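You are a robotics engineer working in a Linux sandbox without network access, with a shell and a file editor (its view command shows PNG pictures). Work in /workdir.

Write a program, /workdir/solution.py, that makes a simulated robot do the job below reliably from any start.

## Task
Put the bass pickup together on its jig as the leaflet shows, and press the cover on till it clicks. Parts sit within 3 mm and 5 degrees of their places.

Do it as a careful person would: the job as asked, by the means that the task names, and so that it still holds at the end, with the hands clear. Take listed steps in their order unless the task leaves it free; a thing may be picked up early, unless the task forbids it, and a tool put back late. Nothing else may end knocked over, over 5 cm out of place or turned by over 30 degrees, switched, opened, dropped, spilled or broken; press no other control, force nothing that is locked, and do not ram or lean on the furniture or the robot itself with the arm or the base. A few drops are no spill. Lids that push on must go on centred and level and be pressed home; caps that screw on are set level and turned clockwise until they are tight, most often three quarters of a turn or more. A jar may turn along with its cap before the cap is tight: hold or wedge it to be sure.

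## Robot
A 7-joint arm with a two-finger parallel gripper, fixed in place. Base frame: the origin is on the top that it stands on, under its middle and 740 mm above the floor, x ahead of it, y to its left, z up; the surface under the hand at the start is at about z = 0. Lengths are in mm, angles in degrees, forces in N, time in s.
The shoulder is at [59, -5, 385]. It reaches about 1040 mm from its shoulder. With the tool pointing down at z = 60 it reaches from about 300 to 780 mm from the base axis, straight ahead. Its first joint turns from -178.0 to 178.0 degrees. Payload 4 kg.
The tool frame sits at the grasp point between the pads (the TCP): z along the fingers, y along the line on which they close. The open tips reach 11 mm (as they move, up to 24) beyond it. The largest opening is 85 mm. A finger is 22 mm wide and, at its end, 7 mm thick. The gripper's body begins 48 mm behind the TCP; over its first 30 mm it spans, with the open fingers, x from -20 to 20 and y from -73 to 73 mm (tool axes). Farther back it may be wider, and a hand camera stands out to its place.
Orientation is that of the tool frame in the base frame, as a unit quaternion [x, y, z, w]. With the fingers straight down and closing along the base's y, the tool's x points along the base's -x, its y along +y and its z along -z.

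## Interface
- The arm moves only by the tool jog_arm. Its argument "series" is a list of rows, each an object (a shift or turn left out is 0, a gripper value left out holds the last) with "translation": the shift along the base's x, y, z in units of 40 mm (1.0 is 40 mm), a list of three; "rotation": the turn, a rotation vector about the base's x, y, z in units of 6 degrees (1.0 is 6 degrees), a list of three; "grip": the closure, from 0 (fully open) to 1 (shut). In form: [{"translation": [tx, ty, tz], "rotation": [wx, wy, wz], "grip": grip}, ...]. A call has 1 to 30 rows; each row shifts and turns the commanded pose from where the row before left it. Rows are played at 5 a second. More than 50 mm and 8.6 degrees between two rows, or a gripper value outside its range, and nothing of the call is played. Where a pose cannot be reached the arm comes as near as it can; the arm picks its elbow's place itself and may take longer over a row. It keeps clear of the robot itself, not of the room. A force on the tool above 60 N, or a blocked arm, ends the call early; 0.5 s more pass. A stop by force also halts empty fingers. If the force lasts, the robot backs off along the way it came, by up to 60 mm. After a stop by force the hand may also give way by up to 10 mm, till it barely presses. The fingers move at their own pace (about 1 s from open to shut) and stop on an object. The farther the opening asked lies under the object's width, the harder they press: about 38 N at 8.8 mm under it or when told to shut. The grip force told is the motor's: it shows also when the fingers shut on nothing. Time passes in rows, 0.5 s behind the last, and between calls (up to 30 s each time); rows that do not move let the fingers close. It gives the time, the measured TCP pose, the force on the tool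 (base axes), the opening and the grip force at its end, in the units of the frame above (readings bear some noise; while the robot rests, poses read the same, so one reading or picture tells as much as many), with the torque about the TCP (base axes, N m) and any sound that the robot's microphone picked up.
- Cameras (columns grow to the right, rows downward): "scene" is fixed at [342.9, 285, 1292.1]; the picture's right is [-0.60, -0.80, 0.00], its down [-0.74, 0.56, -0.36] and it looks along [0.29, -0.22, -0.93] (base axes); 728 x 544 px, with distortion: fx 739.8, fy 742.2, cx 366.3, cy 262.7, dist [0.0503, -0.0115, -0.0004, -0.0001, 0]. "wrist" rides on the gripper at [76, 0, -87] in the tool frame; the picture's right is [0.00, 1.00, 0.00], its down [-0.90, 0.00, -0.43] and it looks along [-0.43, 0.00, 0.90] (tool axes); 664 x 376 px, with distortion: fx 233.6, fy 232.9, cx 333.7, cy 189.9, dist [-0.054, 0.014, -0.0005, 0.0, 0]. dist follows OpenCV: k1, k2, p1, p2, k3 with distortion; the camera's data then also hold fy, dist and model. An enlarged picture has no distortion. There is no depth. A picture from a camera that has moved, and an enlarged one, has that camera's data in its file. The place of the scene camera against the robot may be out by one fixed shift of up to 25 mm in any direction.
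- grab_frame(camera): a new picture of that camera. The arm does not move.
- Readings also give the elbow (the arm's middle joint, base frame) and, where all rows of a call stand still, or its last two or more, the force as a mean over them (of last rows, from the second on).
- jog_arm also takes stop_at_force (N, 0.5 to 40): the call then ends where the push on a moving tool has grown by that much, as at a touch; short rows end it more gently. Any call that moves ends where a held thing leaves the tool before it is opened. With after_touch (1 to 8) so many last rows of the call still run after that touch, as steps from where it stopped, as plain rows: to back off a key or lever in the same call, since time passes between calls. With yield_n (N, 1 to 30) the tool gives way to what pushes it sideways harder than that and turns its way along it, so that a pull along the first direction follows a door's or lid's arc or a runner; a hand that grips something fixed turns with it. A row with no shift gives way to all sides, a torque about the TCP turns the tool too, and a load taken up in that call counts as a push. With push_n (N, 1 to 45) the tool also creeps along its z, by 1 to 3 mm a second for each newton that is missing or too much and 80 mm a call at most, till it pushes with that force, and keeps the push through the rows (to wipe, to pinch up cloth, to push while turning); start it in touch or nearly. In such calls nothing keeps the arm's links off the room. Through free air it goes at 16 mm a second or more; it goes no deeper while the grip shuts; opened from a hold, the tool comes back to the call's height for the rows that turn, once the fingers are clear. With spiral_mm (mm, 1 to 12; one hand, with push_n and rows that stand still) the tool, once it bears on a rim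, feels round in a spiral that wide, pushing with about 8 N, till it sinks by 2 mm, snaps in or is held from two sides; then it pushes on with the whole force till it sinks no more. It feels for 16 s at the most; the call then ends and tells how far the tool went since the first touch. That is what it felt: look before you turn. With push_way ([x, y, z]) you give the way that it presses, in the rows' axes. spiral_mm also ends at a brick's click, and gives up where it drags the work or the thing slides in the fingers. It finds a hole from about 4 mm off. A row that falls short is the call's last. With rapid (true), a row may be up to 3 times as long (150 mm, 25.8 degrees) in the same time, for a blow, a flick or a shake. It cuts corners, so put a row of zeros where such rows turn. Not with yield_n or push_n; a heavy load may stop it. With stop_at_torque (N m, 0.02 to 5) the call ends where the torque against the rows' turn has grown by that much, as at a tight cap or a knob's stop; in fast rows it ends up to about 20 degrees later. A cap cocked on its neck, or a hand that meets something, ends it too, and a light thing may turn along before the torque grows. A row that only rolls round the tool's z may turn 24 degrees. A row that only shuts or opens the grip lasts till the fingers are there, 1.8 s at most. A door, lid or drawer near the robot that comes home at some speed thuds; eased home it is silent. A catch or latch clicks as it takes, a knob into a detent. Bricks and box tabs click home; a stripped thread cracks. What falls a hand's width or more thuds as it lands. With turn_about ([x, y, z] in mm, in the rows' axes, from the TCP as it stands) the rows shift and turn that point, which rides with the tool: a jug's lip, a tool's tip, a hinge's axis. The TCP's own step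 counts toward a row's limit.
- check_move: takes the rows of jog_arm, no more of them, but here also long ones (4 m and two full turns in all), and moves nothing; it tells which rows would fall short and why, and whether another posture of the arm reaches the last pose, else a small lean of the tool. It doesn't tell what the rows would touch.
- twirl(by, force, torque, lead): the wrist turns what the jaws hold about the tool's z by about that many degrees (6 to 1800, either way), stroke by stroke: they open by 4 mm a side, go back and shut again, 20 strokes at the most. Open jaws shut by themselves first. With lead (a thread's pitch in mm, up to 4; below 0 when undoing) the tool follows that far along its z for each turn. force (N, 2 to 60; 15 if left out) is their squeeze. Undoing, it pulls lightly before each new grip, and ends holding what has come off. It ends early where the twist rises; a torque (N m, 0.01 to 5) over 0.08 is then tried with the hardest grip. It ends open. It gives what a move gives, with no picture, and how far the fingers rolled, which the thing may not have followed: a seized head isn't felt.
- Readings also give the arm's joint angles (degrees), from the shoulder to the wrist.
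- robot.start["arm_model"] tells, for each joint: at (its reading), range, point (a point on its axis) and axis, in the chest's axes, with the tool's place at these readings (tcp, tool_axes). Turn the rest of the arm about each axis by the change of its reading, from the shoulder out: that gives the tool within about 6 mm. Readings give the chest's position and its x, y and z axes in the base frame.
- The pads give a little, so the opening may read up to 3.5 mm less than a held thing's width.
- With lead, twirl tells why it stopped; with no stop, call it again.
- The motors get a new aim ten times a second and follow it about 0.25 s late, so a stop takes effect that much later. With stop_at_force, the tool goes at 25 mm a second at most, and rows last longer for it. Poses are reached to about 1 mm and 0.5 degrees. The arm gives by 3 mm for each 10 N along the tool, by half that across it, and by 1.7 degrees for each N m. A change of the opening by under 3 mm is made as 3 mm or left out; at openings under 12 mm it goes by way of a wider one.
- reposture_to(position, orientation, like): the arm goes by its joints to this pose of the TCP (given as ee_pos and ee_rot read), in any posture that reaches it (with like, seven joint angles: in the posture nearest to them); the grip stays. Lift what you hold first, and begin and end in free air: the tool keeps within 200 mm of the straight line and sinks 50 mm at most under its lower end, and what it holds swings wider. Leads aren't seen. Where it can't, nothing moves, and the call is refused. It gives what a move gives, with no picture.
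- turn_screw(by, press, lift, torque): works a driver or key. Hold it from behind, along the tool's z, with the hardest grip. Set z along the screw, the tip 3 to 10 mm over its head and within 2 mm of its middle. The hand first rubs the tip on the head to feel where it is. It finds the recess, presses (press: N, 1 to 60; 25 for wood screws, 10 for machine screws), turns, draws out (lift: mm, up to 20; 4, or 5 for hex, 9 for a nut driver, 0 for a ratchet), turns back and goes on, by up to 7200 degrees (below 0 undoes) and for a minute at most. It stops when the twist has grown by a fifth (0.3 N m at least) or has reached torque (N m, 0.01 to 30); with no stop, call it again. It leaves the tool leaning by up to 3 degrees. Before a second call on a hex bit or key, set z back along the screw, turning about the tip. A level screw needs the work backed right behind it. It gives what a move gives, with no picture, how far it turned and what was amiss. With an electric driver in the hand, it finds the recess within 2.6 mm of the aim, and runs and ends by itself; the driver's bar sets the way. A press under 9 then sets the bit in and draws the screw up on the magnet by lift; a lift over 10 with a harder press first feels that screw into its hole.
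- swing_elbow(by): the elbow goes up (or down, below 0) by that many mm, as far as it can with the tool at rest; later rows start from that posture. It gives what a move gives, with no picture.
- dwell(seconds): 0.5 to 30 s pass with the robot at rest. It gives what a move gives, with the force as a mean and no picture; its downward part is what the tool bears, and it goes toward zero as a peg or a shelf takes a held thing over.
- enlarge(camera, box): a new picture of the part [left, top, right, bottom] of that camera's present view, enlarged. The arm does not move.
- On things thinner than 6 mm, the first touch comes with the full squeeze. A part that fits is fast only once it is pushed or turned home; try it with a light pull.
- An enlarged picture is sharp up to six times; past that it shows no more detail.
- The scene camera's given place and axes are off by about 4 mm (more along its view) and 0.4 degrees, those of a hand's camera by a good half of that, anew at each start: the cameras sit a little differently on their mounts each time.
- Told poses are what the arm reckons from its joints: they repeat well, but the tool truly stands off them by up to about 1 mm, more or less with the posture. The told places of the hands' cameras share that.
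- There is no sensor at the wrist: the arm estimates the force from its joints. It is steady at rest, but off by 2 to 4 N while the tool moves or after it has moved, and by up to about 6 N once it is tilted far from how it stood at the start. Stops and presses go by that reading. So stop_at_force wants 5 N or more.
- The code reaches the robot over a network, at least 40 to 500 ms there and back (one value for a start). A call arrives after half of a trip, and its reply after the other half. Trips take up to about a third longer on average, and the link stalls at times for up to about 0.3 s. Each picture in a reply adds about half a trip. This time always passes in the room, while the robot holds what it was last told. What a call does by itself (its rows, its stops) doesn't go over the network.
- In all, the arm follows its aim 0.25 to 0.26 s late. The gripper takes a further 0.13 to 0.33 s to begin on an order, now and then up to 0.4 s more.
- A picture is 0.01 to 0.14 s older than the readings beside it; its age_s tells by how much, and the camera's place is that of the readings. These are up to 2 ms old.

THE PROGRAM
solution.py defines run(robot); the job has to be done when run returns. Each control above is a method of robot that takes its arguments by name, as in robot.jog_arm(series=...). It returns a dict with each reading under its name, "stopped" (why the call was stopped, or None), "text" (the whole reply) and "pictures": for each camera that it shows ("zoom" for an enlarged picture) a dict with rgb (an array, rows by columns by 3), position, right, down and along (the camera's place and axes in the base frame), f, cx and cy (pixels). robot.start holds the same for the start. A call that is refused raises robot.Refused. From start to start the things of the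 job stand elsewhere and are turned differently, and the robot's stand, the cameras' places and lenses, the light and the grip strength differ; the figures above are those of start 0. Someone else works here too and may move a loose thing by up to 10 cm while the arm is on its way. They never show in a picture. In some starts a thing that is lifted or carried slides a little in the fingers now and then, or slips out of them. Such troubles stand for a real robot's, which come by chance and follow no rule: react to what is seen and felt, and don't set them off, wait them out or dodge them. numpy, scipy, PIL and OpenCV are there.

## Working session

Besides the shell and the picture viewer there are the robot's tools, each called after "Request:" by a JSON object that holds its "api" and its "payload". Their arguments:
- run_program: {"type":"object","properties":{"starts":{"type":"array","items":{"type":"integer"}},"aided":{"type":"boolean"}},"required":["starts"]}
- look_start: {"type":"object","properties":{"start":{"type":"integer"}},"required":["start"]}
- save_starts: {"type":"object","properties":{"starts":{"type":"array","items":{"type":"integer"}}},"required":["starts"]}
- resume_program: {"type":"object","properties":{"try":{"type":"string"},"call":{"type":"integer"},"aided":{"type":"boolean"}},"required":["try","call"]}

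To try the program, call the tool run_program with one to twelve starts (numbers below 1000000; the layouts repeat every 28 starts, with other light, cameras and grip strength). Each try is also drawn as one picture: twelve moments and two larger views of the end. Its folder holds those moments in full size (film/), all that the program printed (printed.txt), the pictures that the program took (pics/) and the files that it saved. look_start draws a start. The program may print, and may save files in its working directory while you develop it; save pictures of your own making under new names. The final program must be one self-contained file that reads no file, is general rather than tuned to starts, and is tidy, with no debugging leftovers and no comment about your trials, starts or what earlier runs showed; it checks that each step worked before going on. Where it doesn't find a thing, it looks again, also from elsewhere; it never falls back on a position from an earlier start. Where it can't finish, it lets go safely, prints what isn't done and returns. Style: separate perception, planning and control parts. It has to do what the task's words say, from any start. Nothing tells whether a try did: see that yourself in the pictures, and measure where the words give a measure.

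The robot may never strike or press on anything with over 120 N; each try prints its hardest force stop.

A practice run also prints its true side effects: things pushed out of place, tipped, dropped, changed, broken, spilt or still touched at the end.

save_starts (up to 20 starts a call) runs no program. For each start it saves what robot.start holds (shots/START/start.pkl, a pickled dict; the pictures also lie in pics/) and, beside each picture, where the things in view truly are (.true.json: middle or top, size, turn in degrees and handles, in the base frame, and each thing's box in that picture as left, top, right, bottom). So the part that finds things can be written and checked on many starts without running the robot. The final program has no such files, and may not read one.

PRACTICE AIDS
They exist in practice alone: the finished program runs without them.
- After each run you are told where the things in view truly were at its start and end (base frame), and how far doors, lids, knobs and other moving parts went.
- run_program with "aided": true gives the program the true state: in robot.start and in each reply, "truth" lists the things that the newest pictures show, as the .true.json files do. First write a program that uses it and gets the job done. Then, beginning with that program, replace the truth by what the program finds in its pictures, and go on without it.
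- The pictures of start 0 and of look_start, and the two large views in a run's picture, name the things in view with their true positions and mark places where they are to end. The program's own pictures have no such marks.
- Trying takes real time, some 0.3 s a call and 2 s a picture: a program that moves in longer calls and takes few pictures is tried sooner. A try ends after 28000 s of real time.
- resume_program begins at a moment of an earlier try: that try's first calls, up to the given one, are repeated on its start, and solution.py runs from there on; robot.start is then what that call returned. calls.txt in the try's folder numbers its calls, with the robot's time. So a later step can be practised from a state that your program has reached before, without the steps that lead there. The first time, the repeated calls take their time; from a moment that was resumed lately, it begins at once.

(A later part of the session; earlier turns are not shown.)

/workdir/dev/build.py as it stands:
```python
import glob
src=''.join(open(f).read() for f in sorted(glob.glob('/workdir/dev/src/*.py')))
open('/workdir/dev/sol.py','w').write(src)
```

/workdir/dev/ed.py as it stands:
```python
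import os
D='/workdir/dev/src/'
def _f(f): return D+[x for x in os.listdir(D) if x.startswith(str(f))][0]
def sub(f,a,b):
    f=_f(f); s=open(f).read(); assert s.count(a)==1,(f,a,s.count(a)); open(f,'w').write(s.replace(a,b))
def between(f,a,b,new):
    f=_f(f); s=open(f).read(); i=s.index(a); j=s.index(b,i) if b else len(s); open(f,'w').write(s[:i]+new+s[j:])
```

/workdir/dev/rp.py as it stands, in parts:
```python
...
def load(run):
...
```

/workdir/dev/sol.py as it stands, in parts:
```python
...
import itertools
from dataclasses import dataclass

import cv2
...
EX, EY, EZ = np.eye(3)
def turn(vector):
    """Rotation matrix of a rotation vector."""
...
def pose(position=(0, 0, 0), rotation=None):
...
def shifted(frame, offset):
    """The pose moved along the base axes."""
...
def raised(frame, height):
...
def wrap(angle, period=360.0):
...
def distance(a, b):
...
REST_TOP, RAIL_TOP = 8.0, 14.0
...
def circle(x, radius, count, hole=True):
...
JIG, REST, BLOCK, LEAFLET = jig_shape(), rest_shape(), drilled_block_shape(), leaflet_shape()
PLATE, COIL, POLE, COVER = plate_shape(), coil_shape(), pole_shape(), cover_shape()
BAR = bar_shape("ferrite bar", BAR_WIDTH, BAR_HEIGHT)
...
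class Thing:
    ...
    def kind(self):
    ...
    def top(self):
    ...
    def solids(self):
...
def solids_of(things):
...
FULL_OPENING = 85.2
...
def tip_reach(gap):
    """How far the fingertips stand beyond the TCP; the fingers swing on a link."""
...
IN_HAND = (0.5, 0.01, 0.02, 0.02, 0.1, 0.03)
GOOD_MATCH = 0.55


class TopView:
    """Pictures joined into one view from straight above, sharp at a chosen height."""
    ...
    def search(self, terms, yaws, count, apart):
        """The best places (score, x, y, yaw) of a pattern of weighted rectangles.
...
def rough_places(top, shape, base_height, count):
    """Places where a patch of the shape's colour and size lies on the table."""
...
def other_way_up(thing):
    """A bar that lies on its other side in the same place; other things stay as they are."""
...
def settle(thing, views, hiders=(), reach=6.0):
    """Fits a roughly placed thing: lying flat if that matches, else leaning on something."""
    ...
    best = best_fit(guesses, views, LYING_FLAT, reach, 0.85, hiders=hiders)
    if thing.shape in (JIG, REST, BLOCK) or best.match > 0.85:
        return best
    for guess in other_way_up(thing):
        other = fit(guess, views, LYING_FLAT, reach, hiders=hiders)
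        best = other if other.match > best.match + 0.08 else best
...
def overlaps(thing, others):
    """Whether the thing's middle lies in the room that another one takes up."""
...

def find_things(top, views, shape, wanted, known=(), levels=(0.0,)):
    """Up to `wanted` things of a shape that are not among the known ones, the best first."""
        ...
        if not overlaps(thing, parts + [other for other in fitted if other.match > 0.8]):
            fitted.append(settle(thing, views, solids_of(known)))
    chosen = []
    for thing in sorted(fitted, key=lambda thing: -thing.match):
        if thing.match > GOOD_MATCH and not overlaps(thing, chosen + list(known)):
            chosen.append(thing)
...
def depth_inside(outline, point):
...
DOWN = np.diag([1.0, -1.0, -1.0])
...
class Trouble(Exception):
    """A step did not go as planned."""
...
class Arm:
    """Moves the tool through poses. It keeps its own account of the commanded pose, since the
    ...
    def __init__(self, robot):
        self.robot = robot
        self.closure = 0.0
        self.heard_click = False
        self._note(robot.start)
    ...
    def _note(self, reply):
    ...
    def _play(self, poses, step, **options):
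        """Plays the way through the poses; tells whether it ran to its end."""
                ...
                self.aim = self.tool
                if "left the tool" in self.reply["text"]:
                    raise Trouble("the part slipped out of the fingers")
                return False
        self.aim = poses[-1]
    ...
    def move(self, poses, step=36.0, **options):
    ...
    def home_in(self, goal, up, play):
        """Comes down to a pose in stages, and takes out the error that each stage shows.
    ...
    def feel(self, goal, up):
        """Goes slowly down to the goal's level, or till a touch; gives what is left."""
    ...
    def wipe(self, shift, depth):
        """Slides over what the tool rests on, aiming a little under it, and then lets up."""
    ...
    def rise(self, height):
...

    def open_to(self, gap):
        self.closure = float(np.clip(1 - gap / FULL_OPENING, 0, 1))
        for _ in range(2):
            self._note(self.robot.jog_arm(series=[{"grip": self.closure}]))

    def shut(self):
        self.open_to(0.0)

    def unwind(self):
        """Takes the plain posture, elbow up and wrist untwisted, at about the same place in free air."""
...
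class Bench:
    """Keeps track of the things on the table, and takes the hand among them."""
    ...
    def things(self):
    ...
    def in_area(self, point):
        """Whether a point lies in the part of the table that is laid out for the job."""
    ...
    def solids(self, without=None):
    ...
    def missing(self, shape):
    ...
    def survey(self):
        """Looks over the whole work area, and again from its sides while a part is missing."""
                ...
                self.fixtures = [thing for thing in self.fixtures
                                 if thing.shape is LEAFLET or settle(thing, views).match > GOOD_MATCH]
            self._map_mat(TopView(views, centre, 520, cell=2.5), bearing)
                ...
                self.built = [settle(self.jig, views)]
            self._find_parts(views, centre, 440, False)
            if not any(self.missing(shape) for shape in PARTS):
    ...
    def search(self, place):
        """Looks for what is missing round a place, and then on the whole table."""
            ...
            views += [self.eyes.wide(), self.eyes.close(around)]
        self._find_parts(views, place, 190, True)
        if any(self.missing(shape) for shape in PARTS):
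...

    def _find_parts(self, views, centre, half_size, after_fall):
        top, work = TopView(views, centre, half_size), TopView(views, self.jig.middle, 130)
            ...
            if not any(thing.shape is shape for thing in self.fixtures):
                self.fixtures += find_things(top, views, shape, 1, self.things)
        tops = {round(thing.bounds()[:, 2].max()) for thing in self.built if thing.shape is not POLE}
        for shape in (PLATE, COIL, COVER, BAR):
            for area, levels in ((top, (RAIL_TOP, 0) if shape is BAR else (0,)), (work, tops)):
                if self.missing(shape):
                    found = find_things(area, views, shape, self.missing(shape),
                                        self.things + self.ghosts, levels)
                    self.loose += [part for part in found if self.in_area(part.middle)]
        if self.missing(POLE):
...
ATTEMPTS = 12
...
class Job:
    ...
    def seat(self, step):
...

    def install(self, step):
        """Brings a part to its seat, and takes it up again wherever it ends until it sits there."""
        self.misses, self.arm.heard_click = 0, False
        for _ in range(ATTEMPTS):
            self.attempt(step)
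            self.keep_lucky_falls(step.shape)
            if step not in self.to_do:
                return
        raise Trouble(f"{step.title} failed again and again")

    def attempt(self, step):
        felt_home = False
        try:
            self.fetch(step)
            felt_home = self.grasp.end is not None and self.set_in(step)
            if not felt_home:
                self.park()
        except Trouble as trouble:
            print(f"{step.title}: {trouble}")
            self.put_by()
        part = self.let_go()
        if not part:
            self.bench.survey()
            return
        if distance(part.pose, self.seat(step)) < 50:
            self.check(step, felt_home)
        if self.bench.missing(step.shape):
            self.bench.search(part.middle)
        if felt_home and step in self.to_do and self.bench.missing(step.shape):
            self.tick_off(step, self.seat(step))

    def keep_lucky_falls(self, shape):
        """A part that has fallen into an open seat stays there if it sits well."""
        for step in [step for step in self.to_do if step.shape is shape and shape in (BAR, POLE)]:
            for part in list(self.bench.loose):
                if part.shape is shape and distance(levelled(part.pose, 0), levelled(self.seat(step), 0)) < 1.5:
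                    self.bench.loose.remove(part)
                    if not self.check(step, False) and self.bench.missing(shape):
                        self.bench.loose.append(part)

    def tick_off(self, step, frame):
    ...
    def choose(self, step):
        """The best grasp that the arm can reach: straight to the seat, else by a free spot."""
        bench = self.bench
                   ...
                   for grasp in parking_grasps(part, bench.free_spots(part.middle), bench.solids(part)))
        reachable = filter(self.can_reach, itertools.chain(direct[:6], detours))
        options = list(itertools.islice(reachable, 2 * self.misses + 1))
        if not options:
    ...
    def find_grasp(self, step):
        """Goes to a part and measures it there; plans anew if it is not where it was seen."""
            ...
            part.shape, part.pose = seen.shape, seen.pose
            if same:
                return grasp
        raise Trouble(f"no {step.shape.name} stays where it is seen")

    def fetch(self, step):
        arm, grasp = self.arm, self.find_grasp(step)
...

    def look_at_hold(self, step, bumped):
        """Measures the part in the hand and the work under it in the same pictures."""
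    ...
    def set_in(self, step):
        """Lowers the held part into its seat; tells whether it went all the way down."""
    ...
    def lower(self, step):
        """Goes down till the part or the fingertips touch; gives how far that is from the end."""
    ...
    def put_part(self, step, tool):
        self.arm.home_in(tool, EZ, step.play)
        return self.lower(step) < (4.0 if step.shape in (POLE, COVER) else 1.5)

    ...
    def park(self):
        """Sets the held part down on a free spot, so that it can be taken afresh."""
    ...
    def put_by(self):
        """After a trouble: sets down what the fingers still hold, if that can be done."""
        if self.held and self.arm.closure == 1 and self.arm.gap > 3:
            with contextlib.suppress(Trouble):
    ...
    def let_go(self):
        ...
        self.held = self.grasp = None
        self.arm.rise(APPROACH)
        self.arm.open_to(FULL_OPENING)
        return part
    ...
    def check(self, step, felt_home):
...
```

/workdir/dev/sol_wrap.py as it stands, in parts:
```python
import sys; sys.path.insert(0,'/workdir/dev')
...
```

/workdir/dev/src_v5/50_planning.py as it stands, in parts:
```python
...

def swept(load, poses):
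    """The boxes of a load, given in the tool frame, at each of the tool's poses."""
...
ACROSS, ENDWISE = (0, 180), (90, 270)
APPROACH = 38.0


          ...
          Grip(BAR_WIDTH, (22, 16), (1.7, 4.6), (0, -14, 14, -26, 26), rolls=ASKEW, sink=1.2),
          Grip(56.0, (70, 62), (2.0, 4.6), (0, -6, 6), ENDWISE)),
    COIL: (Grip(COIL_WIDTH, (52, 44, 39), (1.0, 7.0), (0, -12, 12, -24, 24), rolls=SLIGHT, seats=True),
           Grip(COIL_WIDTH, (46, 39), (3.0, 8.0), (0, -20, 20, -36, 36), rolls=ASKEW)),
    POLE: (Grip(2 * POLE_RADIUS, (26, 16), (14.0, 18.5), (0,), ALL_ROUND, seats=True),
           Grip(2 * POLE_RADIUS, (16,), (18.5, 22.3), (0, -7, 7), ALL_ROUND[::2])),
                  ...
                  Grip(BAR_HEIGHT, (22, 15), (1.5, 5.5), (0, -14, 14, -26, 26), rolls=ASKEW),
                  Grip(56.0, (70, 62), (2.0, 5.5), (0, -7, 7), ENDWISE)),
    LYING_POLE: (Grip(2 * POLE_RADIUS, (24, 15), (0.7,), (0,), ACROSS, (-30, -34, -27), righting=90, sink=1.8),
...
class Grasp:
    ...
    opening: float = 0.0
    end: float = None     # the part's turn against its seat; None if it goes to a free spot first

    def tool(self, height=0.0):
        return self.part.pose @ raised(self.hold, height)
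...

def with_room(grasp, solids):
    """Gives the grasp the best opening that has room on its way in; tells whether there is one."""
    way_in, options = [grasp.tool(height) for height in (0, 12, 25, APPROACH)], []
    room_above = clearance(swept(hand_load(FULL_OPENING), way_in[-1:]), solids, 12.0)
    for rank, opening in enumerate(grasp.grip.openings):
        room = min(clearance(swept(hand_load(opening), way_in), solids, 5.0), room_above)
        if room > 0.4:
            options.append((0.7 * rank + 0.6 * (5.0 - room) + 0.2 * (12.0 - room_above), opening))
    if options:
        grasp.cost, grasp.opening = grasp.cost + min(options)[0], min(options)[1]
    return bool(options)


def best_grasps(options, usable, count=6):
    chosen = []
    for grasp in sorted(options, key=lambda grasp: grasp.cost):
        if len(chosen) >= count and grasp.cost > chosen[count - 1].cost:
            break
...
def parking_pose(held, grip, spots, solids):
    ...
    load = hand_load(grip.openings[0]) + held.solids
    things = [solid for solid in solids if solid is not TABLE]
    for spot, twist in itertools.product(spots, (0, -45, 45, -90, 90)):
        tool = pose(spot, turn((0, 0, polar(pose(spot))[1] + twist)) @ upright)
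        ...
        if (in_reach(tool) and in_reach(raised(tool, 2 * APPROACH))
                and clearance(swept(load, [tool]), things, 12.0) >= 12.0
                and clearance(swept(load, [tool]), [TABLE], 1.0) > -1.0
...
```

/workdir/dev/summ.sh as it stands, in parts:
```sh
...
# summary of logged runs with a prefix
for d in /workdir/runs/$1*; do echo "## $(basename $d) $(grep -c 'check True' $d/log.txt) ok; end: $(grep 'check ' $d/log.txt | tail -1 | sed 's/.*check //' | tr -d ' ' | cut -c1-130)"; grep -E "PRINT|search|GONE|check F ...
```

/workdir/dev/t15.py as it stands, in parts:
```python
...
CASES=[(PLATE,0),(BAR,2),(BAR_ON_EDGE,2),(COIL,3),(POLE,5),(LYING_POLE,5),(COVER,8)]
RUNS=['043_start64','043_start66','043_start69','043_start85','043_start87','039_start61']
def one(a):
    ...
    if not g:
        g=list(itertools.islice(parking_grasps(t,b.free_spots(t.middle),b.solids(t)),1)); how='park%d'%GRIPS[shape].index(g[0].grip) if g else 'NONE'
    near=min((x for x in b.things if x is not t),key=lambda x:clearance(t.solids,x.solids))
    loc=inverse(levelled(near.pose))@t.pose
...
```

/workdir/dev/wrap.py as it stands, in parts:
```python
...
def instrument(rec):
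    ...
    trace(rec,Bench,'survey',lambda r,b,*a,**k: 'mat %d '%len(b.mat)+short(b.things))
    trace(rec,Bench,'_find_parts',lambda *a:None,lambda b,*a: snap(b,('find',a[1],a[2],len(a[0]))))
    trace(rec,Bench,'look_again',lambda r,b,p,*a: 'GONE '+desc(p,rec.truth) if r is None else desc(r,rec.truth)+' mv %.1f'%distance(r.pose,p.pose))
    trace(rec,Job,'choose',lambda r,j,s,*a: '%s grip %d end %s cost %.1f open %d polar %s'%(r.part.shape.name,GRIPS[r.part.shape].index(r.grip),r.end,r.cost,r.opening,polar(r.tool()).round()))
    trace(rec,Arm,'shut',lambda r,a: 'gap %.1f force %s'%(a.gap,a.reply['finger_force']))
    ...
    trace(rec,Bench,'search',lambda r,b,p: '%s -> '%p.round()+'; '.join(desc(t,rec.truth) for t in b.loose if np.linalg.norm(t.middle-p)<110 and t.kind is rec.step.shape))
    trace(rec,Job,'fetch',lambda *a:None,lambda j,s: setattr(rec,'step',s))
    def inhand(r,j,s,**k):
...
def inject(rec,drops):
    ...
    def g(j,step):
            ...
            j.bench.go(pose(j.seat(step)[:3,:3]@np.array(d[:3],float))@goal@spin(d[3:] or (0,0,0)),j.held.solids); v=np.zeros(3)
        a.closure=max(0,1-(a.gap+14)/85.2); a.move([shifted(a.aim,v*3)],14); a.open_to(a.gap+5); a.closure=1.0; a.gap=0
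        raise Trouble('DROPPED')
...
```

```bash
cd /workdir; sed -i "s/'043_start69',/'043_start67',/" dev/t15.py; time OMP_NUM_THREADS=1 python3 dev/t15.py 48
```

```text
base plate {'direct': 48}
ferrite bar {'park1': 6, 'park2': 10, 'direct': 31, 'NONE': 1}
    4 jig [19. 46.] 2 0.2 556
ferrite bar on its edge {'park1': 33, 'park2': 3, 'park0': 11, 'NONE': 1}
    4 jig [19. 46.] 2 1.2 556
coil {'direct': 40, 'park1': 7, 'NONE': 1}
    29 jig [19. 63.] 5 2.9 497
pole piece {'direct': 48}
fallen pole piece {'NONE': 5, 'park0': 15, 'park1': 14, 'park2': 14}
    0 jig [48. 51.] -31 0.5 639
    4 jig [-6. 54.] -44 2.3 529
    7 jig [-13.  52.] 32 1.3 591
    16 jig [ 12. -51.] -35 0.3 564
    27 jig [-6. 51.] -29 0.6 438
cover {'direct': 48}
real	2m27.117s
user	4m50.753s
sys	0m0.215s
```

View /workdir/v/a.png

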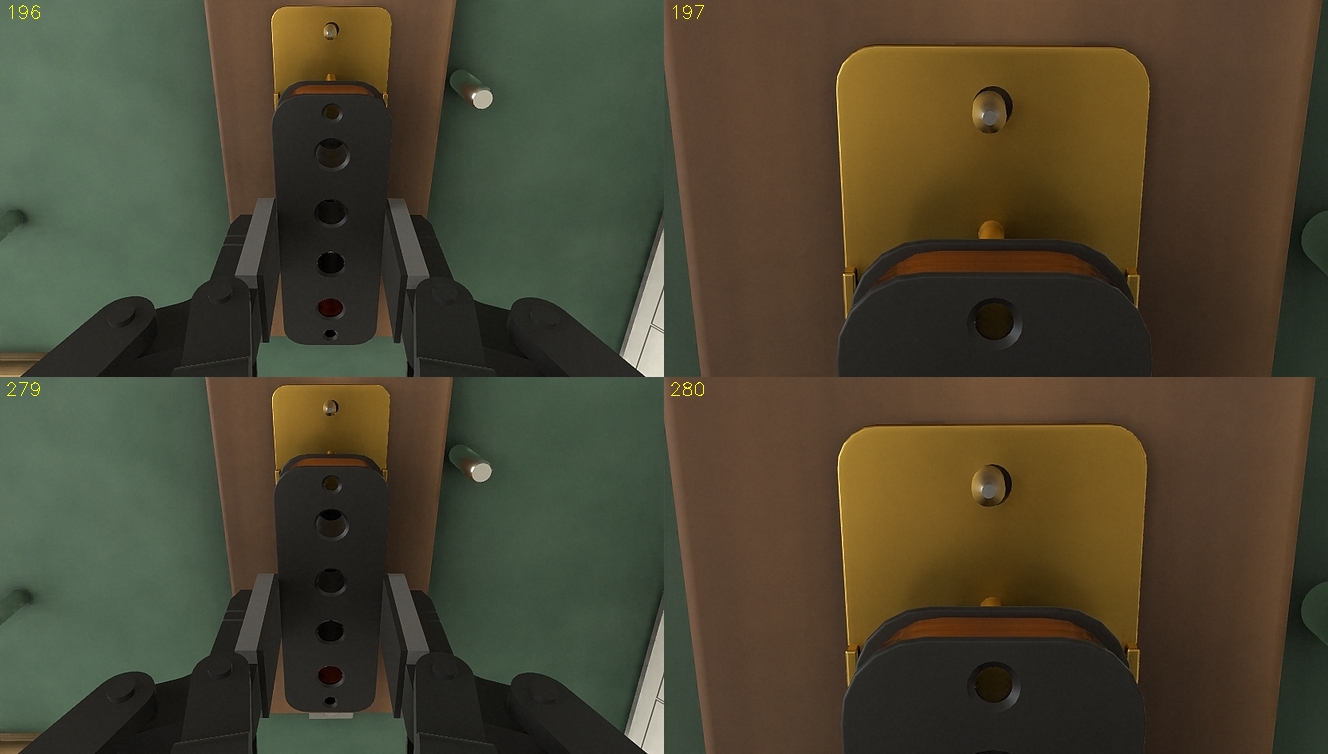

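```bash
cd /workdir; cat > solution.py <<'E'
import sys; sys.path.insert(0,'/workdir/dev')
from sol import *
np.set_printoptions(suppress=True,precision=1)
def run(robot):
    arm=Arm(robot)
    def truth(n):
        return [(k['centre'],k['yaw'],k['tilt']) for k in robot.grab_frame(camera='scene')['truth']+robot.grab_frame(camera='wrist')['truth'] if k['name']==n][-1:]
    arm.shut()
    for name,p,yaw,sh,depth in (('pickup base plate',(679,-30,6),90,(0,12,0),1.5),('wound coil',(635,37,13.6),0,(-20,0,0),1.5),('pickup cover',(425,-66,24.5),0,(20,0,0),2.5)):
        tool=pose(p,turn((0,0,yaw))@DOWN)@pose(-tip_reach(0)*EZ)
        arm.move([pose(arm.aim[:3,3]*(1,1,0)+(0,0,130),arm.aim[:3,:3]),raised(tool,100),raised(tool,25)])
        print(name,truth(name))
        arm.home_in(raised(tool,5),EZ,1.5); print(arm.feel(raised(tool,-4),EZ))
        p0=arm.tool[:3,3].copy(); arm.wipe(np.array(sh,float),depth); print('went',arm.tool[:3,3]-p0,arm.reply['wrist_force'])
        arm.rise(60); print(name,truth(name))
E
```

```text
(no output)
```

Request:
{"api": "resume_program", "payload": {"try": "043_start62", "call": 100, "aided": true}}

```text
start 62: the program ran to its end; ended at 230 s after 35 calls; force stops 0; side effects: none; picture: runs/044_start62/film.png
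truly, at the start (base frame, mm): pickup base plate middle [727.0, 35.0, 13.0], turned -27.0 degrees; ferrite bar middle [840.0, 31.0, 18.0], turned 179.0 degrees; ferrite bar middle [840.0, 71.0, 18.0], turned 179.0 degrees; pole piece middle [440.0, 133.0, 13.0], turned 135.0 degrees; pole piece middle [328.0, -73.0, 13.0], turned 177.0 degrees; pole piece middle [516.0, -10.0, 13.0], turned -22.0 degrees; pole piece middle [608.0, 132.0, 13.0], turned 100.0 degrees; wound coil middle [635.0, 27.0, 7.0], turned -110.0 degrees; pickup cover middle [425.0, -66.0, 12.0], turned -63.0 degrees; drilled block middle [465.0, 75.0, 7.0], turned 180.0 degrees
truly, at the end (base frame, mm): pickup base plate middle [680.0, -25.0, 9.0], turned 2.0 degrees; ferrite bar middle [840.0, 31.0, 18.0], turned 179.0 degrees; ferrite bar middle [840.0, 71.0, 18.0], turned 179.0 degrees; pole piece middle [440.0, 133.0, 13.0], turned 135.0 degrees; pole piece middle [328.0, -73.0, 13.0], turned 177.0 degrees; pole piece middle [516.0, -10.0, 13.0], turned -22.0 degrees; pole piece middle [608.0, 132.0, 13.0], turned 100.0 degrees; wound coil middle [616.0, 40.0, 7.0], turned -110.0 degrees; pickup cover middle [437.0, -65.0, 12.0], turned -63.0 degrees; drilled block middle [465.0, 75.0, 7.0], turned 180.0 degrees; leaflet middle [699.0, -302.0, 133.0], turned -170.0 degrees; black pickup middle [105.0, -175.0, 13.0], turned -178.0 degrees; parts rest middle [839.0, 16.0, 8.0], turned 179.0 degrees; stop tailpiece middle [95.0, -315.0, 8.0], turned 176.0 degrees; cream pickup middle [25.0, -170.0, 13.0], turned 175.0 degrees
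pickup base plate [([679.0, -30.0, 9.0], 0.0, 0)]
3.463647914983259
went [ 1.  10.9  0. ] [0.6, -3.2, 3.8]
pickup base plate [([680.0, -25.0, 9.0], 2.0, 0)]
wound coil [([635.0, 40.0, 7.0], -110.0, 0)]
3.7636479149832596
went [-15.8   0.5   0.1] [3.3, -0.1, 8.0]
wound coil [([616.0, 40.0, 7.0], -110.0, 0)]
pickup cover [([425.0, -66.0, 12.0], -63.0, 0)]
3.863647914983261
went [19.1 -0.2 -0.3] [-2.7, 0.2, 6.8]
pickup cover [([437.0, -65.0, 12.0], -63.0, 0)]
```

```bash
cd /workdir; cp dev/sol_wrap.py solution.py; python3 - <<'E'
import sys; sys.path.insert(0,'/workdir/dev')
from ed import sub, between
# planning
sub(50,'''(14.0, 18.5), (0,), ALL_ROUND, seats=True)''','''(14.0, 18.5), (0, -4, 4), ALL_ROUND, seats=True)''')
sub(50,'''Grip(56.0, (70, 62), (2.0, 4.6), (0, -6, 6), ENDWISE)),''','''Grip(56.0, (70, 62), (2.0, 4.6), (0, -5, 5, -9, 9), ENDWISE)),''')
sub(50,'''Grip(56.0, (70, 62), (2.0, 5.5), (0, -7, 7), ENDWISE)),''','''Grip(56.0, (70, 62), (2.0, 5.5), (0, -5, 5, -9, 9), ENDWISE)),''')
sub(50,'''    end: float = None     # the part's turn against its seat; None if it goes to a free spot first
''','''    end: float = None     # the part's turn against its seat; None if it goes to a free spot first
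    pull: object = None   # the way to drag the part, if the shut fingertips only rest on it
''')
between(50,'def with_room(','def best_grasps(','''def with_room(grasp, solids):
    """Gives the grasp the best opening that has room to go in and to shut; tells whether there is one."""
    way_in, options = [grasp.tool(height) for height in (0, 12, 25, APPROACH)], []
    room_above = clearance(swept(hand_load(FULL_OPENING), way_in[-1:]), solids, 12.0)
    for rank, opening in enumerate(grasp.grip.openings):
        shutting = [solid for gap in np.linspace(grasp.grip.width, opening, 4)[:-1] for solid in hand_load(gap)]
        hand = swept(hand_load(opening), way_in) + swept(shutting, way_in[:1])
        room = min(clearance(hand, off_table(solids), 5.0), room_above)
        if room > 0.4 and clearance(hand, [TABLE], 1.0) > -0.3:
            tightness = 0.6 * (5.0 - room) + 3.0 * max(1.6 - room, 0) + 0.2 * (12.0 - room_above)
            options.append((0.7 * rank + tightness, opening))
    if options:
        grasp.cost, grasp.opening = grasp.cost + min(options)[0], min(options)[1]
    return bool(options)


''')
sub(50,'''def swept(load, poses):''','''def off_table(solids):
    return [solid for solid in solids if solid is not TABLE]


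def swept(load, poses):''')
sub(50,'''    things = [solid for solid in solids if solid is not TABLE]
''','')
sub(50,'''clearance(swept(load, [tool]), things, 12.0) >= 12.0''','''clearance(swept(load, [tool]), off_table(solids), 12.0) >= 12.0''')
open('/workdir/dev/src/50_planning.py','a').write('''

def dragging_grasps(part, solids, allowed):
    """The ways to drag a part out of a tight place with the shut fingertips on its top."""
    def room(pull):
        return clearance([(shifted(frame, pull), block) for frame, block in part.solids], off_table(solids))

    def usable(grasp):
        ends = [shifted(grasp.tool(), share * grasp.pull) for share in (0.3, 0.6, 1.0)]
        return with_room(grasp, solids) and clearance(swept(hand_load(0), ends), solids, 2.0) > 0.8

    least = min(room(0 * EX), 0.0) - 0.5
    pulls = [pull for pull in circle(0, DRAG, 24)[0] if allowed(part.middle + 2 * pull)
             and all(room(share * pull) > least for share in (0.1, 0.3, 0.6, 1.0))]
    touch = Grip(0.0, (0.0,), (part.shape.size[2],), (0, -4, 4, -8, 8), ALL_ROUND[::2], (0, 12, -12, 24, -24))
    for pull in sorted(pulls, key=room, reverse=True)[:4]:
        yield from best_grasps((replace(grasp, pull=pull) for grasp in holds(part, touch)), usable, 1)
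''')
sub(50,'APPROACH = 38.0\n','APPROACH, DRAG = 38.0, 28.0\n')
sub('00','from dataclasses import dataclass\n','from dataclasses import dataclass, replace\n')
# control
sub(60,'''        self.closure = 0.0
        self.heard_click = False''','''        self.closure = 0.0
        self.holding = self.heard_click = False''')
sub(60,'''                if "left the tool" in self.reply["text"]:
''','''                if "left the tool" in self.reply["text"]:
                    self.holding = False
''')
sub(60,'''            self._note(self.robot.jog_arm(series=[{"grip": self.closure}]))

    def shut(self):
        self.open_to(0.0)
''','''            self._note(self.robot.jog_arm(series=[{"grip": self.closure}]))
        self.holding = self.gap > gap + 3

    def shut(self):
        self.open_to(0.0)
''')
sub(60,'''    def open_to(self, gap):''','''    def lift_clear(self, height):
        """Rises with empty hands, and goes on if something that clung to them stops that."""
        goal = raised(self.aim, height)
        try:
            self.move([goal], step=12.0)
        except Trouble:
            self._play([goal], 12.0)

    def open_to(self, gap):''')
# job
between(80,'    def install(self, step):','    def keep_lucky_falls','''    def install(self, step):
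        """Brings a part to its seat, and takes it up again wherever it ends until it sits there."""
        self.misses, self.arm.heard_click = 0, False
        for _ in range(ATTEMPTS):
            try:
                self.take_stock(step, *self.attempt(step))
            except Trouble as trouble:
                print(f"{step.title}: {trouble}")
                self.let_go()
            if step not in self.to_do:
                return
        raise Trouble(f"{step.title} failed again and again")

    def attempt(self, step):
        """Moves a part once; tells where the hand had it last, and whether it was felt to go home."""
        part, felt_home = None, False
        try:
            grasp = self.find_grasp(step)
            part = grasp.part
            self.bench.loose.remove(part)
            if grasp.pull is not None:
                self.drag(grasp)
            else:
                self.take(grasp)
                felt_home = grasp.end is not None and self.set_in(step)
                if not felt_home:
                    self.park()
        except Trouble as trouble:
            print(f"{step.title}: {trouble}")
            self.put_by()
        return self.let_go() or part, felt_home

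    def take_stock(self, step, part, felt_home):
        """Looks what has come of an attempt: the part is in its seat, or has to be found again."""
        if part is None:
            self.bench.survey()
        else:
            if distance(part.pose, self.seat(step)) < 50:
                self.check(step, felt_home)
            if self.bench.missing(step.shape):
                self.bench.search(part.middle)
            if felt_home and step in self.to_do and self.bench.missing(step.shape):
                self.tick_off(step, self.seat(step))
        self.keep_lucky_falls(step.shape)

''')
sub(80,'''        """The best grasp that the arm can reach: straight to the seat, else by a free spot."""''','''        """The best grasp that the arm can reach: straight to the seat, else by a free spot, else a drag."""''')
sub(80,'''        reachable = filter(self.can_reach, itertools.chain(direct[:6], detours))
''','''        drags = (grasp for part in parts for grasp in dragging_grasps(part, bench.solids(part), bench.in_area))
        reachable = filter(self.can_reach, itertools.chain(direct[:6], detours, drags))
''')
sub(80,'''            if same:
                return grasp
''','''            if same and with_room(grasp, self.bench.solids(part)):
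                return grasp
''')
between(80,'    def fetch(self, step):','    def look_at_hold','''    def take(self, grasp):
        arm, part, grip, up = self.arm, grasp.part, grasp.grip, grasp.part.pose[:3, 2]
        self.misses += 1
        arm.open_to(grasp.opening)
        arm.home_in(grasp.tool(part.shape.size[2] - min(grip.tip_heights) + 5), up, 0.7)
        if arm.feel(grasp.tool(-grip.sink), up) > 2.0 + grip.sink:
            raise Trouble("the fingers met something on their way down")
        arm.shut()
        if not grip.width - 1.5 < arm.gap < grip.width + (1.5 if grasp.end is not None else 4):
            arm.open_to(grasp.opening)
            raise Trouble(f"the fingers did not close well on the {part.shape.name}")
        self.grasp, self.held = grasp, grasp.held(arm.tool)
        arm.rise(10)
        self.misses -= 1

    def drag(self, grasp):
        up = grasp.part.pose[:3, 2]
        self.arm.shut()
        self.arm.home_in(grasp.tool(5), up, 1.0)
        self.arm.feel(grasp.tool(-4), up)
        self.arm.wipe(grasp.pull, 2.5)
        self.misses = 0

''')
sub(80,'''        return self.lower(step) < (4.0 if step.shape in (POLE, COVER) else 1.5)''','''        return self.lower(step) < 4.0''')
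sub(80,'''        if self.held and self.arm.closure == 1 and self.arm.gap > 3:''','''        if self.held and self.arm.holding:''')
sub(80,'''        self.arm.rise(APPROACH)
        self.arm.open_to(FULL_OPENING)''','''        self.arm.lift_clear(APPROACH)
        self.arm.open_to(FULL_OPENING)''')
s=open('/workdir/dev/wrap.py').read()
s=s.replace("trace(rec,Job,'fetch',","trace(rec,Job,'attempt',")
s=s.replace("'%s grip %d end %s cost %.1f open %d polar %s'%(r.part.shape.name,GRIPS[r.part.shape].index(r.grip),","'%s grip %s end %s cost %.1f open %d polar %s'%(r.part.shape.name,GRIPS[r.part.shape].index(r.grip) if r.pull is None else 'DRAG %s'%r.pull.round(),")
s=s.replace("a.closure=1.0; a.gap=0","a.closure=1.0; a.holding=False")
open('/workdir/dev/wrap.py','w').write(s)
s=open('/workdir/dev/t15.py').read()
s=s.replace("if g else 'NONE'\n","if g else 'drag' if list(itertools.islice(dragging_grasps(t,b.solids(t),b.in_area),1)) else 'NONE'\n")
open('/workdir/dev/t15.py','w').write(s)
E
sed -i 's/PRINT|search/DRAG|PRINT|search/' dev/summ.sh
python3 dev/build.py; python3 - <<'E'
import pickle,glob,numpy as np,collections,re
M=collections.defaultdict(list)
for f in sorted(glob.glob('/workdir/runs/0[34][0-9]_*/log.txt')):
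    if f.split('/')[3]<'034': continue
    for l in open(f):
        if ' survey ' in l:
            for n,m in re.findall(r'(\w+)\([-\d,]+ t\d+ m([\d.]+)\)',l): M[n].append((float(m),f.split('/')[3]))
            break
for n,v in M.items(): v.sort(); print(n,len(v),'median %.2f'%np.median([x[0] for x in v]),v[:5])
E
time OMP_NUM_THREADS=1 python3 dev/t15.py 48
```

```text
jig 27 median 0.95 [(0.87, '043_start62'), (0.9, '043_start63'), (0.91, '039_start61'), (0.92, '037_start38'), (0.92, '043_start85')]
leaf 27 median 0.94 [(0.9, '043_start69'), (0.91, '039_start59'), (0.91, '043_start87'), (0.93, '034_start37'), (0.93, '036_start31')]
part 27 median 0.79 [(0.58, '043_start63'), (0.58, '043_start86'), (0.59, '036_start35'), (0.6, '034_start35'), (0.61, '043_start68')]
dril 26 median 0.77 [(0.58, '043_start64'), (0.64, '037_start40'), (0.66, '034_start40'), (0.67, '043_start85'), (0.68, '043_start63')]
base 26 median 0.94 [(0.84, '043_start84'), (0.86, '043_start87'), (0.88, '039_start59'), (0.89, '036_start39'), (0.9, '043_start65')]
coil 27 median 0.78 [(0.68, '043_start87'), (0.7, '036_start31'), (0.71, '034_start40'), (0.71, '037_start40'), (0.71, '043_start64')]
cove 27 median 0.96 [(0.79, '043_start62'), (0.82, '034_start40'), (0.83, '037_start40'), (0.87, '043_start86'), (0.9, '043_start64')]
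ferr 54 median 0.94 [(0.76, '043_start64'), (0.8, '043_start85'), (0.82, '034_start36'), (0.84, '037_start40'), (0.84, '043_start87')]
pole 108 median 0.80 [(0.64, '037_start37'), (0.65, '034_start37'), (0.66, '034_start37'), (0.67, '034_start31'), (0.67, '034_start37')]
base plate {'direct': 48}
ferrite bar {'park1': 6, 'park2': 8, 'direct': 31, 'drag': 3}
ferrite bar on its edge {'park1': 38, 'park2': 4, 'park0': 4, 'drag': 2}
coil {'direct': 40, 'park1': 5, 'drag': 3}
pole piece {'direct': 48}
fallen pole piece {'drag': 5, 'park0': 11, 'park1': 18, 'park2': 13, 'NONE': 1}
    28 jig [-41.  48.] 4 2.7 495
cover {'direct': 47, 'park1': 1}
real	5m0.414s
user	9m53.409s
sys	0m0.266s
```

```bash
cd /workdir; cat dev/rp.py | head -40; cat > dev/t16.py <<'E'
import sys; sys.path.insert(0,'/workdir/dev')
from rp import *
import wrap as W, pickle
run=sys.argv[1]; shape=W.SH[sys.argv[2]]; V,T,calls=load(run); S=pickle.load(open(glob.glob(f'/workdir/runs/{run}*')[0]+'/states.pkl','rb'))
for c,s in sorted(S.items()):
    if s['tag']=='install' or c>int(sys.argv[3]): continue
    _,centre,half,n=s['tag']; ids=[i for i in V if i<=c and (half<300 or V[i].kind[0]!='e')][-n:]; views=[V[i] for i in ids]
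    known=[t for k in('built','fixtures','loose') for t in W.unpack(s[k])]
    top=TopView(views,centre,half); print(c,ids,[t.shape.name[:4] for t in known])
    for lv in (0,8):
        for r in rough_places(top,shape,lv,3):
            f=settle(r,views,solids_of(known)); print('  ',lv,W.desc(r),'->',W.desc(f))
E
python3 dev/t16.py 043_start69 'base plate' 100
```

```text
import sys,pickle,glob,time; sys.path.insert(0,'/workdir/dev')
import build
from wrap import *
from mont import mont,lab
def load(run):
    d=glob.glob(f'/workdir/runs/{run}*')[0]
    st,calls=pickle.load(open(d+'/rec.pkl','rb'))
    class A: pass
    a=A(); r=A(); r.start=st; r.grab_frame=lambda camera: st if 'pictures' in st and 'wrist' in st['pictures'] else calls[0][2]; a.tool=pose(st['ee_pos'],Rotation.from_quat(st['ee_rot']).as_matrix()); a.gap=85.2
    eyes=Eyes(r,a); meta={}
    if os.path.exists(d+'/mount.npy'): eyes.mount=np.load(d+'/mount.npy')
    for i,(n,k,r) in enumerate(calls,1):
        if not isinstance(r,dict): continue
        if n in('grab_frame','enlarge'): meta[i]=(a.tool,a.gap)
        elif 'ee_pos' in r: a.tool=pose(r['ee_pos'],Rotation.from_quat(r['ee_rot']).as_matrix()); a.gap=r['finger_gap']
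    class Lazy:
        def __contains__(s,i): return i in meta
        def __iter__(s): return iter(meta)
        def __getitem__(s,i):
            n,k,r=calls[i-1]; a.tool,a.gap=meta[i]; v=eyes._view(list(r['pictures'].values())[0]); v.gap=a.gap; v.kind=n; v.truth=r.get('truth'); v.eyes=eyes; return v
    V=Lazy()
    T=list({(t['name'],tuple(t['centre'])):t for c in calls if isinstance(c[2],dict) for t in c[2].get('truth',[])}.values())
    return V,T,calls
def draw(v,things,hiders=(),text='',scale=1):
    im=cv2.resize(np.clip(v.rgb,0,255).astype(np.uint8),None,fx=scale,fy=scale,interpolation=cv2.INTER_CUBIC)
    for t in things:
        e=find_edges(v,[t],0.7,list(hiders)+solids_of(o for o in things if o is not t))
        if not e: continue
        good=e.found&(np.abs(e.misfit())<0.22+0.55*e.grain)
        for p,g in zip((v.pixels(v.local(e.points))+.5)*scale-.5,good): cv2.circle(im,(int(p[0]*16),int(p[1]*16)),14,(0,255,0) if g else (255,0,255),-1,cv2.LINE_AA,4)
    return lab(im,text)
19 [13, 15, 17, 19] ['jig', 'leaf']
   0 base plate [ 643.2 -191.7    0. ] y90 t0.0 m0.65 -> base plate [ 645.4 -193.8   12.1] y86 t10.6 m0.96
   0 base plate [ 645.2 -157.7    0. ] y90 t0.0 m0.40 -> base plate [ 643.9 -171.1    0.1] y86 t0.0 m0.39
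   0 base plate [ 643.2 -227.7    0. ] y90 t0.0 m0.35 -> base plate [ 642.3 -219.9    0.2] y88 t0.0 m0.47
   8 base plate [ 645.2 -187.7    8. ] y90 t0.0 m0.64 -> base plate [ 645.4 -193.8   12.1] y86 t10.6 m0.96
   8 base plate [ 645.2 -151.7    8. ] y90 t0.0 m0.39 -> base plate [ 645.7 -164.     8.3] y87 t0.0 m0.43
   8 base plate [ 645.2 -223.7    8. ] y90 t0.0 m0.34 -> base plate [ 644.1 -202.5    8.2] y88 t0.0 m0.49
47 [13, 15, 17, 19, 41, 43, 45, 47] ['jig', 'leaf', 'part', 'dril', 'coil', 'cove', 'ferr', 'ferr', 'pole', 'pole', 'pole', 'pole']
   0 base plate [ 645.2 -191.7    0. ] y90 t0.0 m0.63 -> base plate [ 645.5 -193.9   12. ] y86 t10.5 m0.96
   0 base plate [ 645.2 -155.7    0. ] y90 t0.0 m0.38 -> base plate [ 646.5 -177.1    0.1] y86 t0.0 m0.53
   0 base plate [ 643.2 -235.7    0. ] y90 t0.0 m0.36 -> base plate [ 642.  -217.1    0.2] y91 t0.0 m0.40
   8 base plate [ 645.2 -193.7    8. ] y90 t0.0 m0.67 -> base plate [ 645.5 -193.9   12. ] y86 t10.5 m0.96
   8 base plate [ 647.2 -159.7    8. ] y85 t0.0 m0.41 -> base plate [ 646.4 -179.1    8.3] y86 t0.0 m0.43
   8 base plate [ 645.2 -233.7    8. ] y90 t0.0 m0.38 -> base plate [ 643.9 -214.3    8. ] y88 t0.0 m0.46
56 [13, 15, 17, 19, 41, 43, 45, 47, 50, 52, 54, 56] ['jig', 'leaf', 'part', 'dril', 'coil', 'cove', 'ferr', 'ferr', 'pole', 'pole', 'pole', 'pole']
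   0 base plate [ 645.2 -191.7    0. ] y90 t0.0 m0.63 -> base plate [ 645.5 -193.9   12. ] y86 t10.5 m0.96
   0 base plate [ 645.2 -155.7    0. ] y90 t0.0 m0.38 -> base plate [ 646.5 -177.1    0.1] y86 t0.0 m0.53
   0 base plate [ 643.2 -235.7    0. ] y90 t0.0 m0.36 -> base plate [ 642.  -217.1    0.2] y91 t0.0 m0.40
   8 base plate [ 645.2 -193.7    8. ] y90 t0.0 m0.67 -> base plate [ 645.5 -193.9   12. ] y86 t10.5 m0.96
   8 base plate [ 647.2 -159.7    8. ] y85 t0.0 m0.41 -> base plate [ 646.4 -179.1    8.3] y86 t0.0 m0.43
   8 base plate [ 645.2 -233.7    8. ] y90 t0.0 m0.38 -> base plate [ 643.9 -214.3    8. ] y88 t0.0 m0.46
73 [67, 69, 71, 73] ['jig', 'leaf', 'part', 'dril']
   0 base plate [ 643.1 -190.8    0. ] y90 t0.0 m0.66 -> base plate [ 642.3 -193.8    0.1] y89 t0.0 m0.83
   0 base plate [ 645.1 -156.8    0. ] y90 t0.0 m0.39 -> base plate [ 642.7 -176.7    0.1] y88 t0.0 m0.59
   0 base plate [ 643.1 -226.8    0. ] y90 t0.0 m0.35 -> base plate [ 642.1 -207.9    0. ] y90 t0.0 m0.57
   8 base plate [ 645.1 -186.8    8. ] y90 t0.0 m0.65 -> base plate [ 645.3 -194.    11.6] y86 t10.6 m0.96
   8 base plate [ 645.1 -150.8    8. ] y90 t0.0 m0.38 -> base plate [ 644.7 -164.2    8.4] y89 t0.0 m0.40
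   8 base plate [ 645.1 -222.8    8. ] y90 t0.0 m0.36 -> base plate [ 644.1 -202.3    8.3] y88 t0.0 m0.48
100 [67, 69, 71, 73, 94, 96, 98, 100] ['jig', 'leaf', 'part', 'dril', 'coil', 'cove', 'ferr', 'ferr', 'pole', 'pole', 'pole', 'pole']
   0 base plate [ 645.1 -192.8    0. ] y90 t0.0 m0.64 -> base plate [ 645.4 -194.    11.8] y86 t10.5 m0.97
   0 base plate [ 645.1 -156.8    0. ] y90 t0.0 m0.39 -> base plate [ 646.3 -177.1    0.1] y86 t0.0 m0.49
   0 base plate [ 643.1 -236.8    0. ] y90 t0.0 m0.36 -> base plate [ 642.  -218.     0.1] y91 t0.0 m0.43
   8 base plate [ 645.1 -194.8    8. ] y90 t0.0 m0.67 -> base plate [ 645.4 -194.    11.9] y86 t10.5 m0.97
   8 base plate [ 645.1 -158.8    8. ] y90 t0.0 m0.42 -> base plate [ 645.1 -180.5    8.2] y88 t0.0 m0.48
   8 base plate [ 643.1 -234.8    8. ] y90 t0.0 m0.39 -> base plate [ 643.8 -213.8    8. ] y88 t0.0 m0.47
```

```bash
cd /workdir; python3 dev/t6.py 043_start69 19 100; python3 - <<'E'
import sys,pickle; sys.path.insert(0,'/workdir/dev')
from wrap import *
S=pickle.load(open('/workdir/runs/043_start69/states.pkl','rb'))
for c,s in sorted(S.items())[:7]: print(c,depth_inside(s['outline'],(645,-194)))
E
```

```text
19 104.28647767034478
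47 104.53722377551648
56 104.53722377551648
62 104.53722377551648
73 103.49623818187675
100 104.37239198614053
134 104.37239198614053
```

View /workdir/v/a.png

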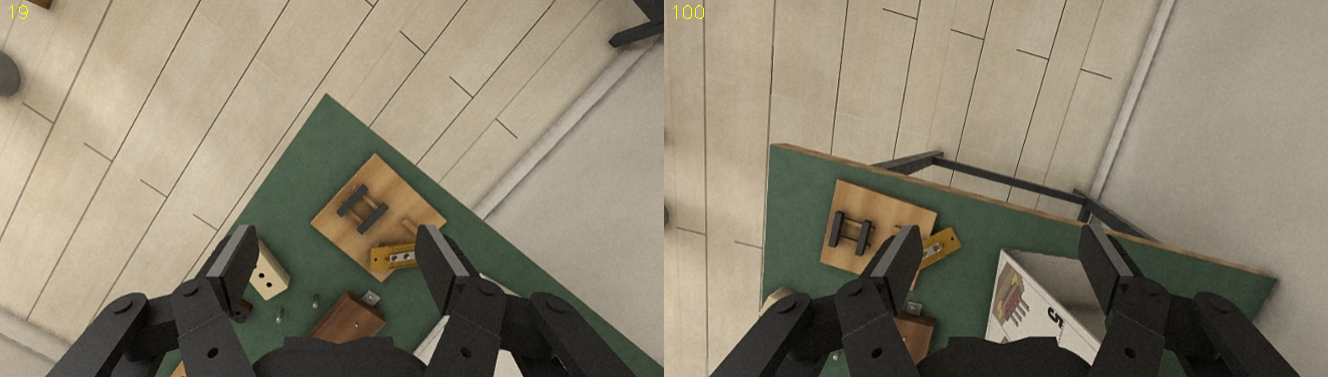

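```bash
cd /workdir; grep survey runs/043_start69/log.txt | cut -c200-700; python3 - <<'E'
import sys,pickle; sys.path.insert(0,'/workdir/dev')
from rp import *
V,T,calls=load('043_start69')
S=pickle.load(open('/workdir/runs/043_start69/states.pkl','rb'))
class E: pass
b=Bench(None,E()); restore(b,S[47]); views=[V[i] for i in [13, 15, 17, 19, 41, 43, 45, 47]]
top=TopView(views,S[47]['tag'][1],440)
f=find_things(top,views,PLATE,1,b.things,(0,)); print([desc(t) for t in f],[b.in_area(t.middle) for t in f])
r=rough_places(top,PLATE,0,3)[0]; t=settle(r,views,solids_of(b.things)); print(desc(t),[o.shape.name for o in b.things+b.ghosts if overlaps(t,[o])],[o.shape.name for o in b.things+b.ghosts if overlaps(r,[o])], b.in_area(t.middle))
E
```

```text
95) ferr(741,-115,13 t0 m0.89) pole(582,-38,0 t0 m0.85) pole(455,120,0 t0 m0.87) pole(368,310,0 t0 m0.90) pole(562,22,0 t0 m0.82)
1) ferr(741,-115,13 t0 m0.89) pole(582,-38,0 t0 m0.90) pole(455,120,0 t0 m0.88) pole(368,311,0 t0 m0.85) pole(562,22,0 t0 m0.80) base(645,-193,11 t10 m0.97)
['base plate [ 645.5 -193.9   12. ] y86 t10.5 m0.96'] [True]
base plate [ 645.5 -193.9   12. ] y86 t10.5 m0.96 ['fallen pole piece'] ['parts rest', 'fallen pole piece'] True
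```

```bash
cd /workdir; python3 - <<'E'
import sys; sys.path.insert(0,'/workdir/dev')
from ed import sub, between
sub(35,'''    if thing.shape in (JIG, REST, BLOCK) or best.match > 0.85:
        return best
    for guess in other_way_up(thing):
''','''    if thing.shape in (JIG, REST, BLOCK):
        return best
    if clearance(best.solids, list(hiders), 1.0) < -3:
        best.match -= 0.15
    for guess in other_way_up(thing) if best.match < 0.85 else []:
''')
sub(35,'''def find_things(top, views, shape, wanted, known=(), levels=(0.0,)):''','''def find_things(top, views, shape, wanted, known=(), levels=(0.0,), least_match=GOOD_MATCH):''')
sub(35,'''            fitted.append(settle(thing, views, solids_of(known)))
''','''            thing = settle(thing, views, solids_of(known))
            fitted += [] if overlaps(thing, known) else [thing]
''')
sub(35,'''        if thing.match > GOOD_MATCH and not overlaps(thing, chosen + list(known)):''','''        if thing.match > least_match and not overlaps(thing, chosen):''')
sub(35,'GOOD_MATCH = 0.55\n','GOOD_MATCH, FAIR_MATCH = 0.55, 0.44\n')
sub(70,'''or settle(thing, views).match > GOOD_MATCH]''','''or settle(thing, views).match > FAIR_MATCH]''')
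sub(70,'''            self._find_parts(views, centre, 440, False)''','''            self._find_parts(views, centre, 440, FAIR_MATCH if swing > 0 else GOOD_MATCH)''')
sub(70,'''        self._find_parts(views, place, 190, True)''','''        self._find_parts(views, place, 190, after_fall=True)''')
sub(70,'''    def _find_parts(self, views, centre, half_size, after_fall):''','''    def _find_parts(self, views, centre, half_size, least_match=GOOD_MATCH, after_fall=False):''')
sub(70,'''find_things(top, views, shape, 1, self.things)''','''find_things(top, views, shape, 1, self.things, least_match=FAIR_MATCH)''')
sub(70,'''            for area, levels in ((top, (RAIL_TOP, 0) if shape is BAR else (0,)), (work, tops)):
                if self.missing(shape):
                    found = find_things(area, views, shape, self.missing(shape),
                                        self.things + self.ghosts, levels)
''','''            ghosts = [ghost for ghost in self.ghosts if ghost.kind is shape]
            for area, levels in ((top, (RAIL_TOP, 0) if shape is BAR else (0, REST_TOP)), (work, tops)):
                if self.missing(shape):
                    found = find_things(area, views, shape, self.missing(shape), self.things + ghosts,
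                                        levels, least_match)
''')
s=open('/workdir/dev/wrap.py').read()
s=s.replace("lambda *a:None,lambda b,*a: snap(b,('find'","lambda *a,**k:None,lambda b,*a,**k: snap(b,('find'")
open('/workdir/dev/wrap.py','w').write(s)
E
python3 dev/build.py; cat > dev/t17.py <<'E'
"""Replays the first survey's search for the larger parts on logged runs."""
import sys; sys.path.insert(0,'/workdir/dev')
from rp import *
import wrap as W, pickle
from multiprocessing import Pool
def one(d):
    run=os.path.basename(d); V,T,calls=load(run); S=pickle.load(open(d+'/states.pkl','rb'))
    c,s=sorted(S.items())[0]; _,centre,half,n=s['tag']; views=[V[i] for i in [i for i in V if i<=c and V[i].kind[0]!='e'][-n:]]
    class E: pass
    b=Bench(None,E()); W.restore(b,s); b._find_poles=lambda *a:None; t0=time.time(); b._find_parts(views,centre,half)
    tr=[t for v in views for t in v.truth or []]
    def err(t):
        k=W.near(t,tr); return np.hypot(*(t.middle-k['centre'])[:2]) if k else -1
    return run+' %.0fs '%(time.time()-t0)+' '.join('%s %.2f/%.0f'%(t.shape.name[:4],t.match,err(t)) for t in b.things[2:])+' MISSING '*any(b.missing(s) for s in(PLATE,COIL,COVER,BAR))
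with Pool(2) as P:
    for r in P.map(one,[d for p in sys.argv[1:] for d in sorted(glob.glob(f'/workdir/runs/{p}*'))],1): print(r)
E
OMP_NUM_THREADS=1 python3 dev/t17.py 043 037 039
```

```text
043_start62 25s part 0.63/1 dril 0.53/1 base 0.91/1 coil 0.78/1 cove 0.80/1 ferr 1.00/3 ferr 0.98/2
043_start63 23s part 0.59/1 dril 0.68/1 base 0.97/1 coil 0.79/2 cove 0.94/0 ferr 0.98/1 ferr 0.89/0
043_start64 24s part 1.00/1 dril 0.59/1 base 0.95/1 coil 0.75/0 cove 0.93/1 ferr 0.99/0 ferr 0.76/0
043_start65 12s part 0.70/2 dril 0.73/1 base 0.92/1 coil 0.80/1 cove 0.97/1 ferr 1.00/1 ferr 0.94/1
043_start66 20s part 1.00/1 dril 0.80/1 base 0.93/1 coil 0.83/0 cove 0.99/1 ferr 1.00/1 ferr 0.94/0
043_start67 13s part 0.90/1 dril 0.94/1 base 0.91/1 coil 0.85/0 cove 0.96/1 ferr 1.00/2 ferr 0.89/1
043_start68 16s part 0.64/3 dril 0.76/2 base 0.96/2 coil 0.84/2 cove 0.91/2 ferr 0.94/2 ferr 0.93/2
043_start69 11s part 0.94/1 dril 0.86/1 base 0.96/2 coil 0.95/1 cove 0.98/1 ferr 0.95/1 ferr 0.90/0
043_start84 10s part 0.82/5 dril 0.91/1 base 0.85/2 coil 0.86/1 cove 0.99/0 ferr 0.96/1 ferr 0.94/1
043_start85 10s part 0.88/0 dril 0.67/1 base 0.96/0 coil 0.86/0 cove 0.94/1 ferr 0.88/1 ferr 0.80/1
043_start86 26s part 0.58/2 dril 0.86/2 base 0.98/1 coil 0.77/1 cove 0.87/1 ferr 0.98/2 ferr 0.91/1
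043_start87 26s part 0.79/2 dril 0.77/1 base 0.85/1 coil 0.75/1 cove 0.97/1 ferr 0.97/1 ferr 0.84/1
037_start37 13s part 0.70/2 dril 0.69/2 base 0.92/2 coil 0.81/2 cove 0.93/1 ferr 1.00/3 ferr 0.95/2
037_start38 14s part 1.00/2 dril 0.75/2 base 0.93/2 coil 0.83/2 cove 0.98/1 ferr 1.00/1 ferr 0.88/1
037_start40 35s part 0.80/1 dril 0.64/1 base 0.93/1 coil 0.72/1 cove 0.83/1 ferr 0.95/2 ferr 0.84/1
039_start59 28s part 0.85/2 dril 0.91/0 base 0.88/1 coil 0.77/1 cove 0.99/0 ferr 0.97/0 ferr 0.86/1
039_start61 21s part 0.70/2 dril 0.77/2 base 0.94/1 coil 0.81/1 cove 0.90/1 ferr 0.97/1 ferr 0.88/1
```

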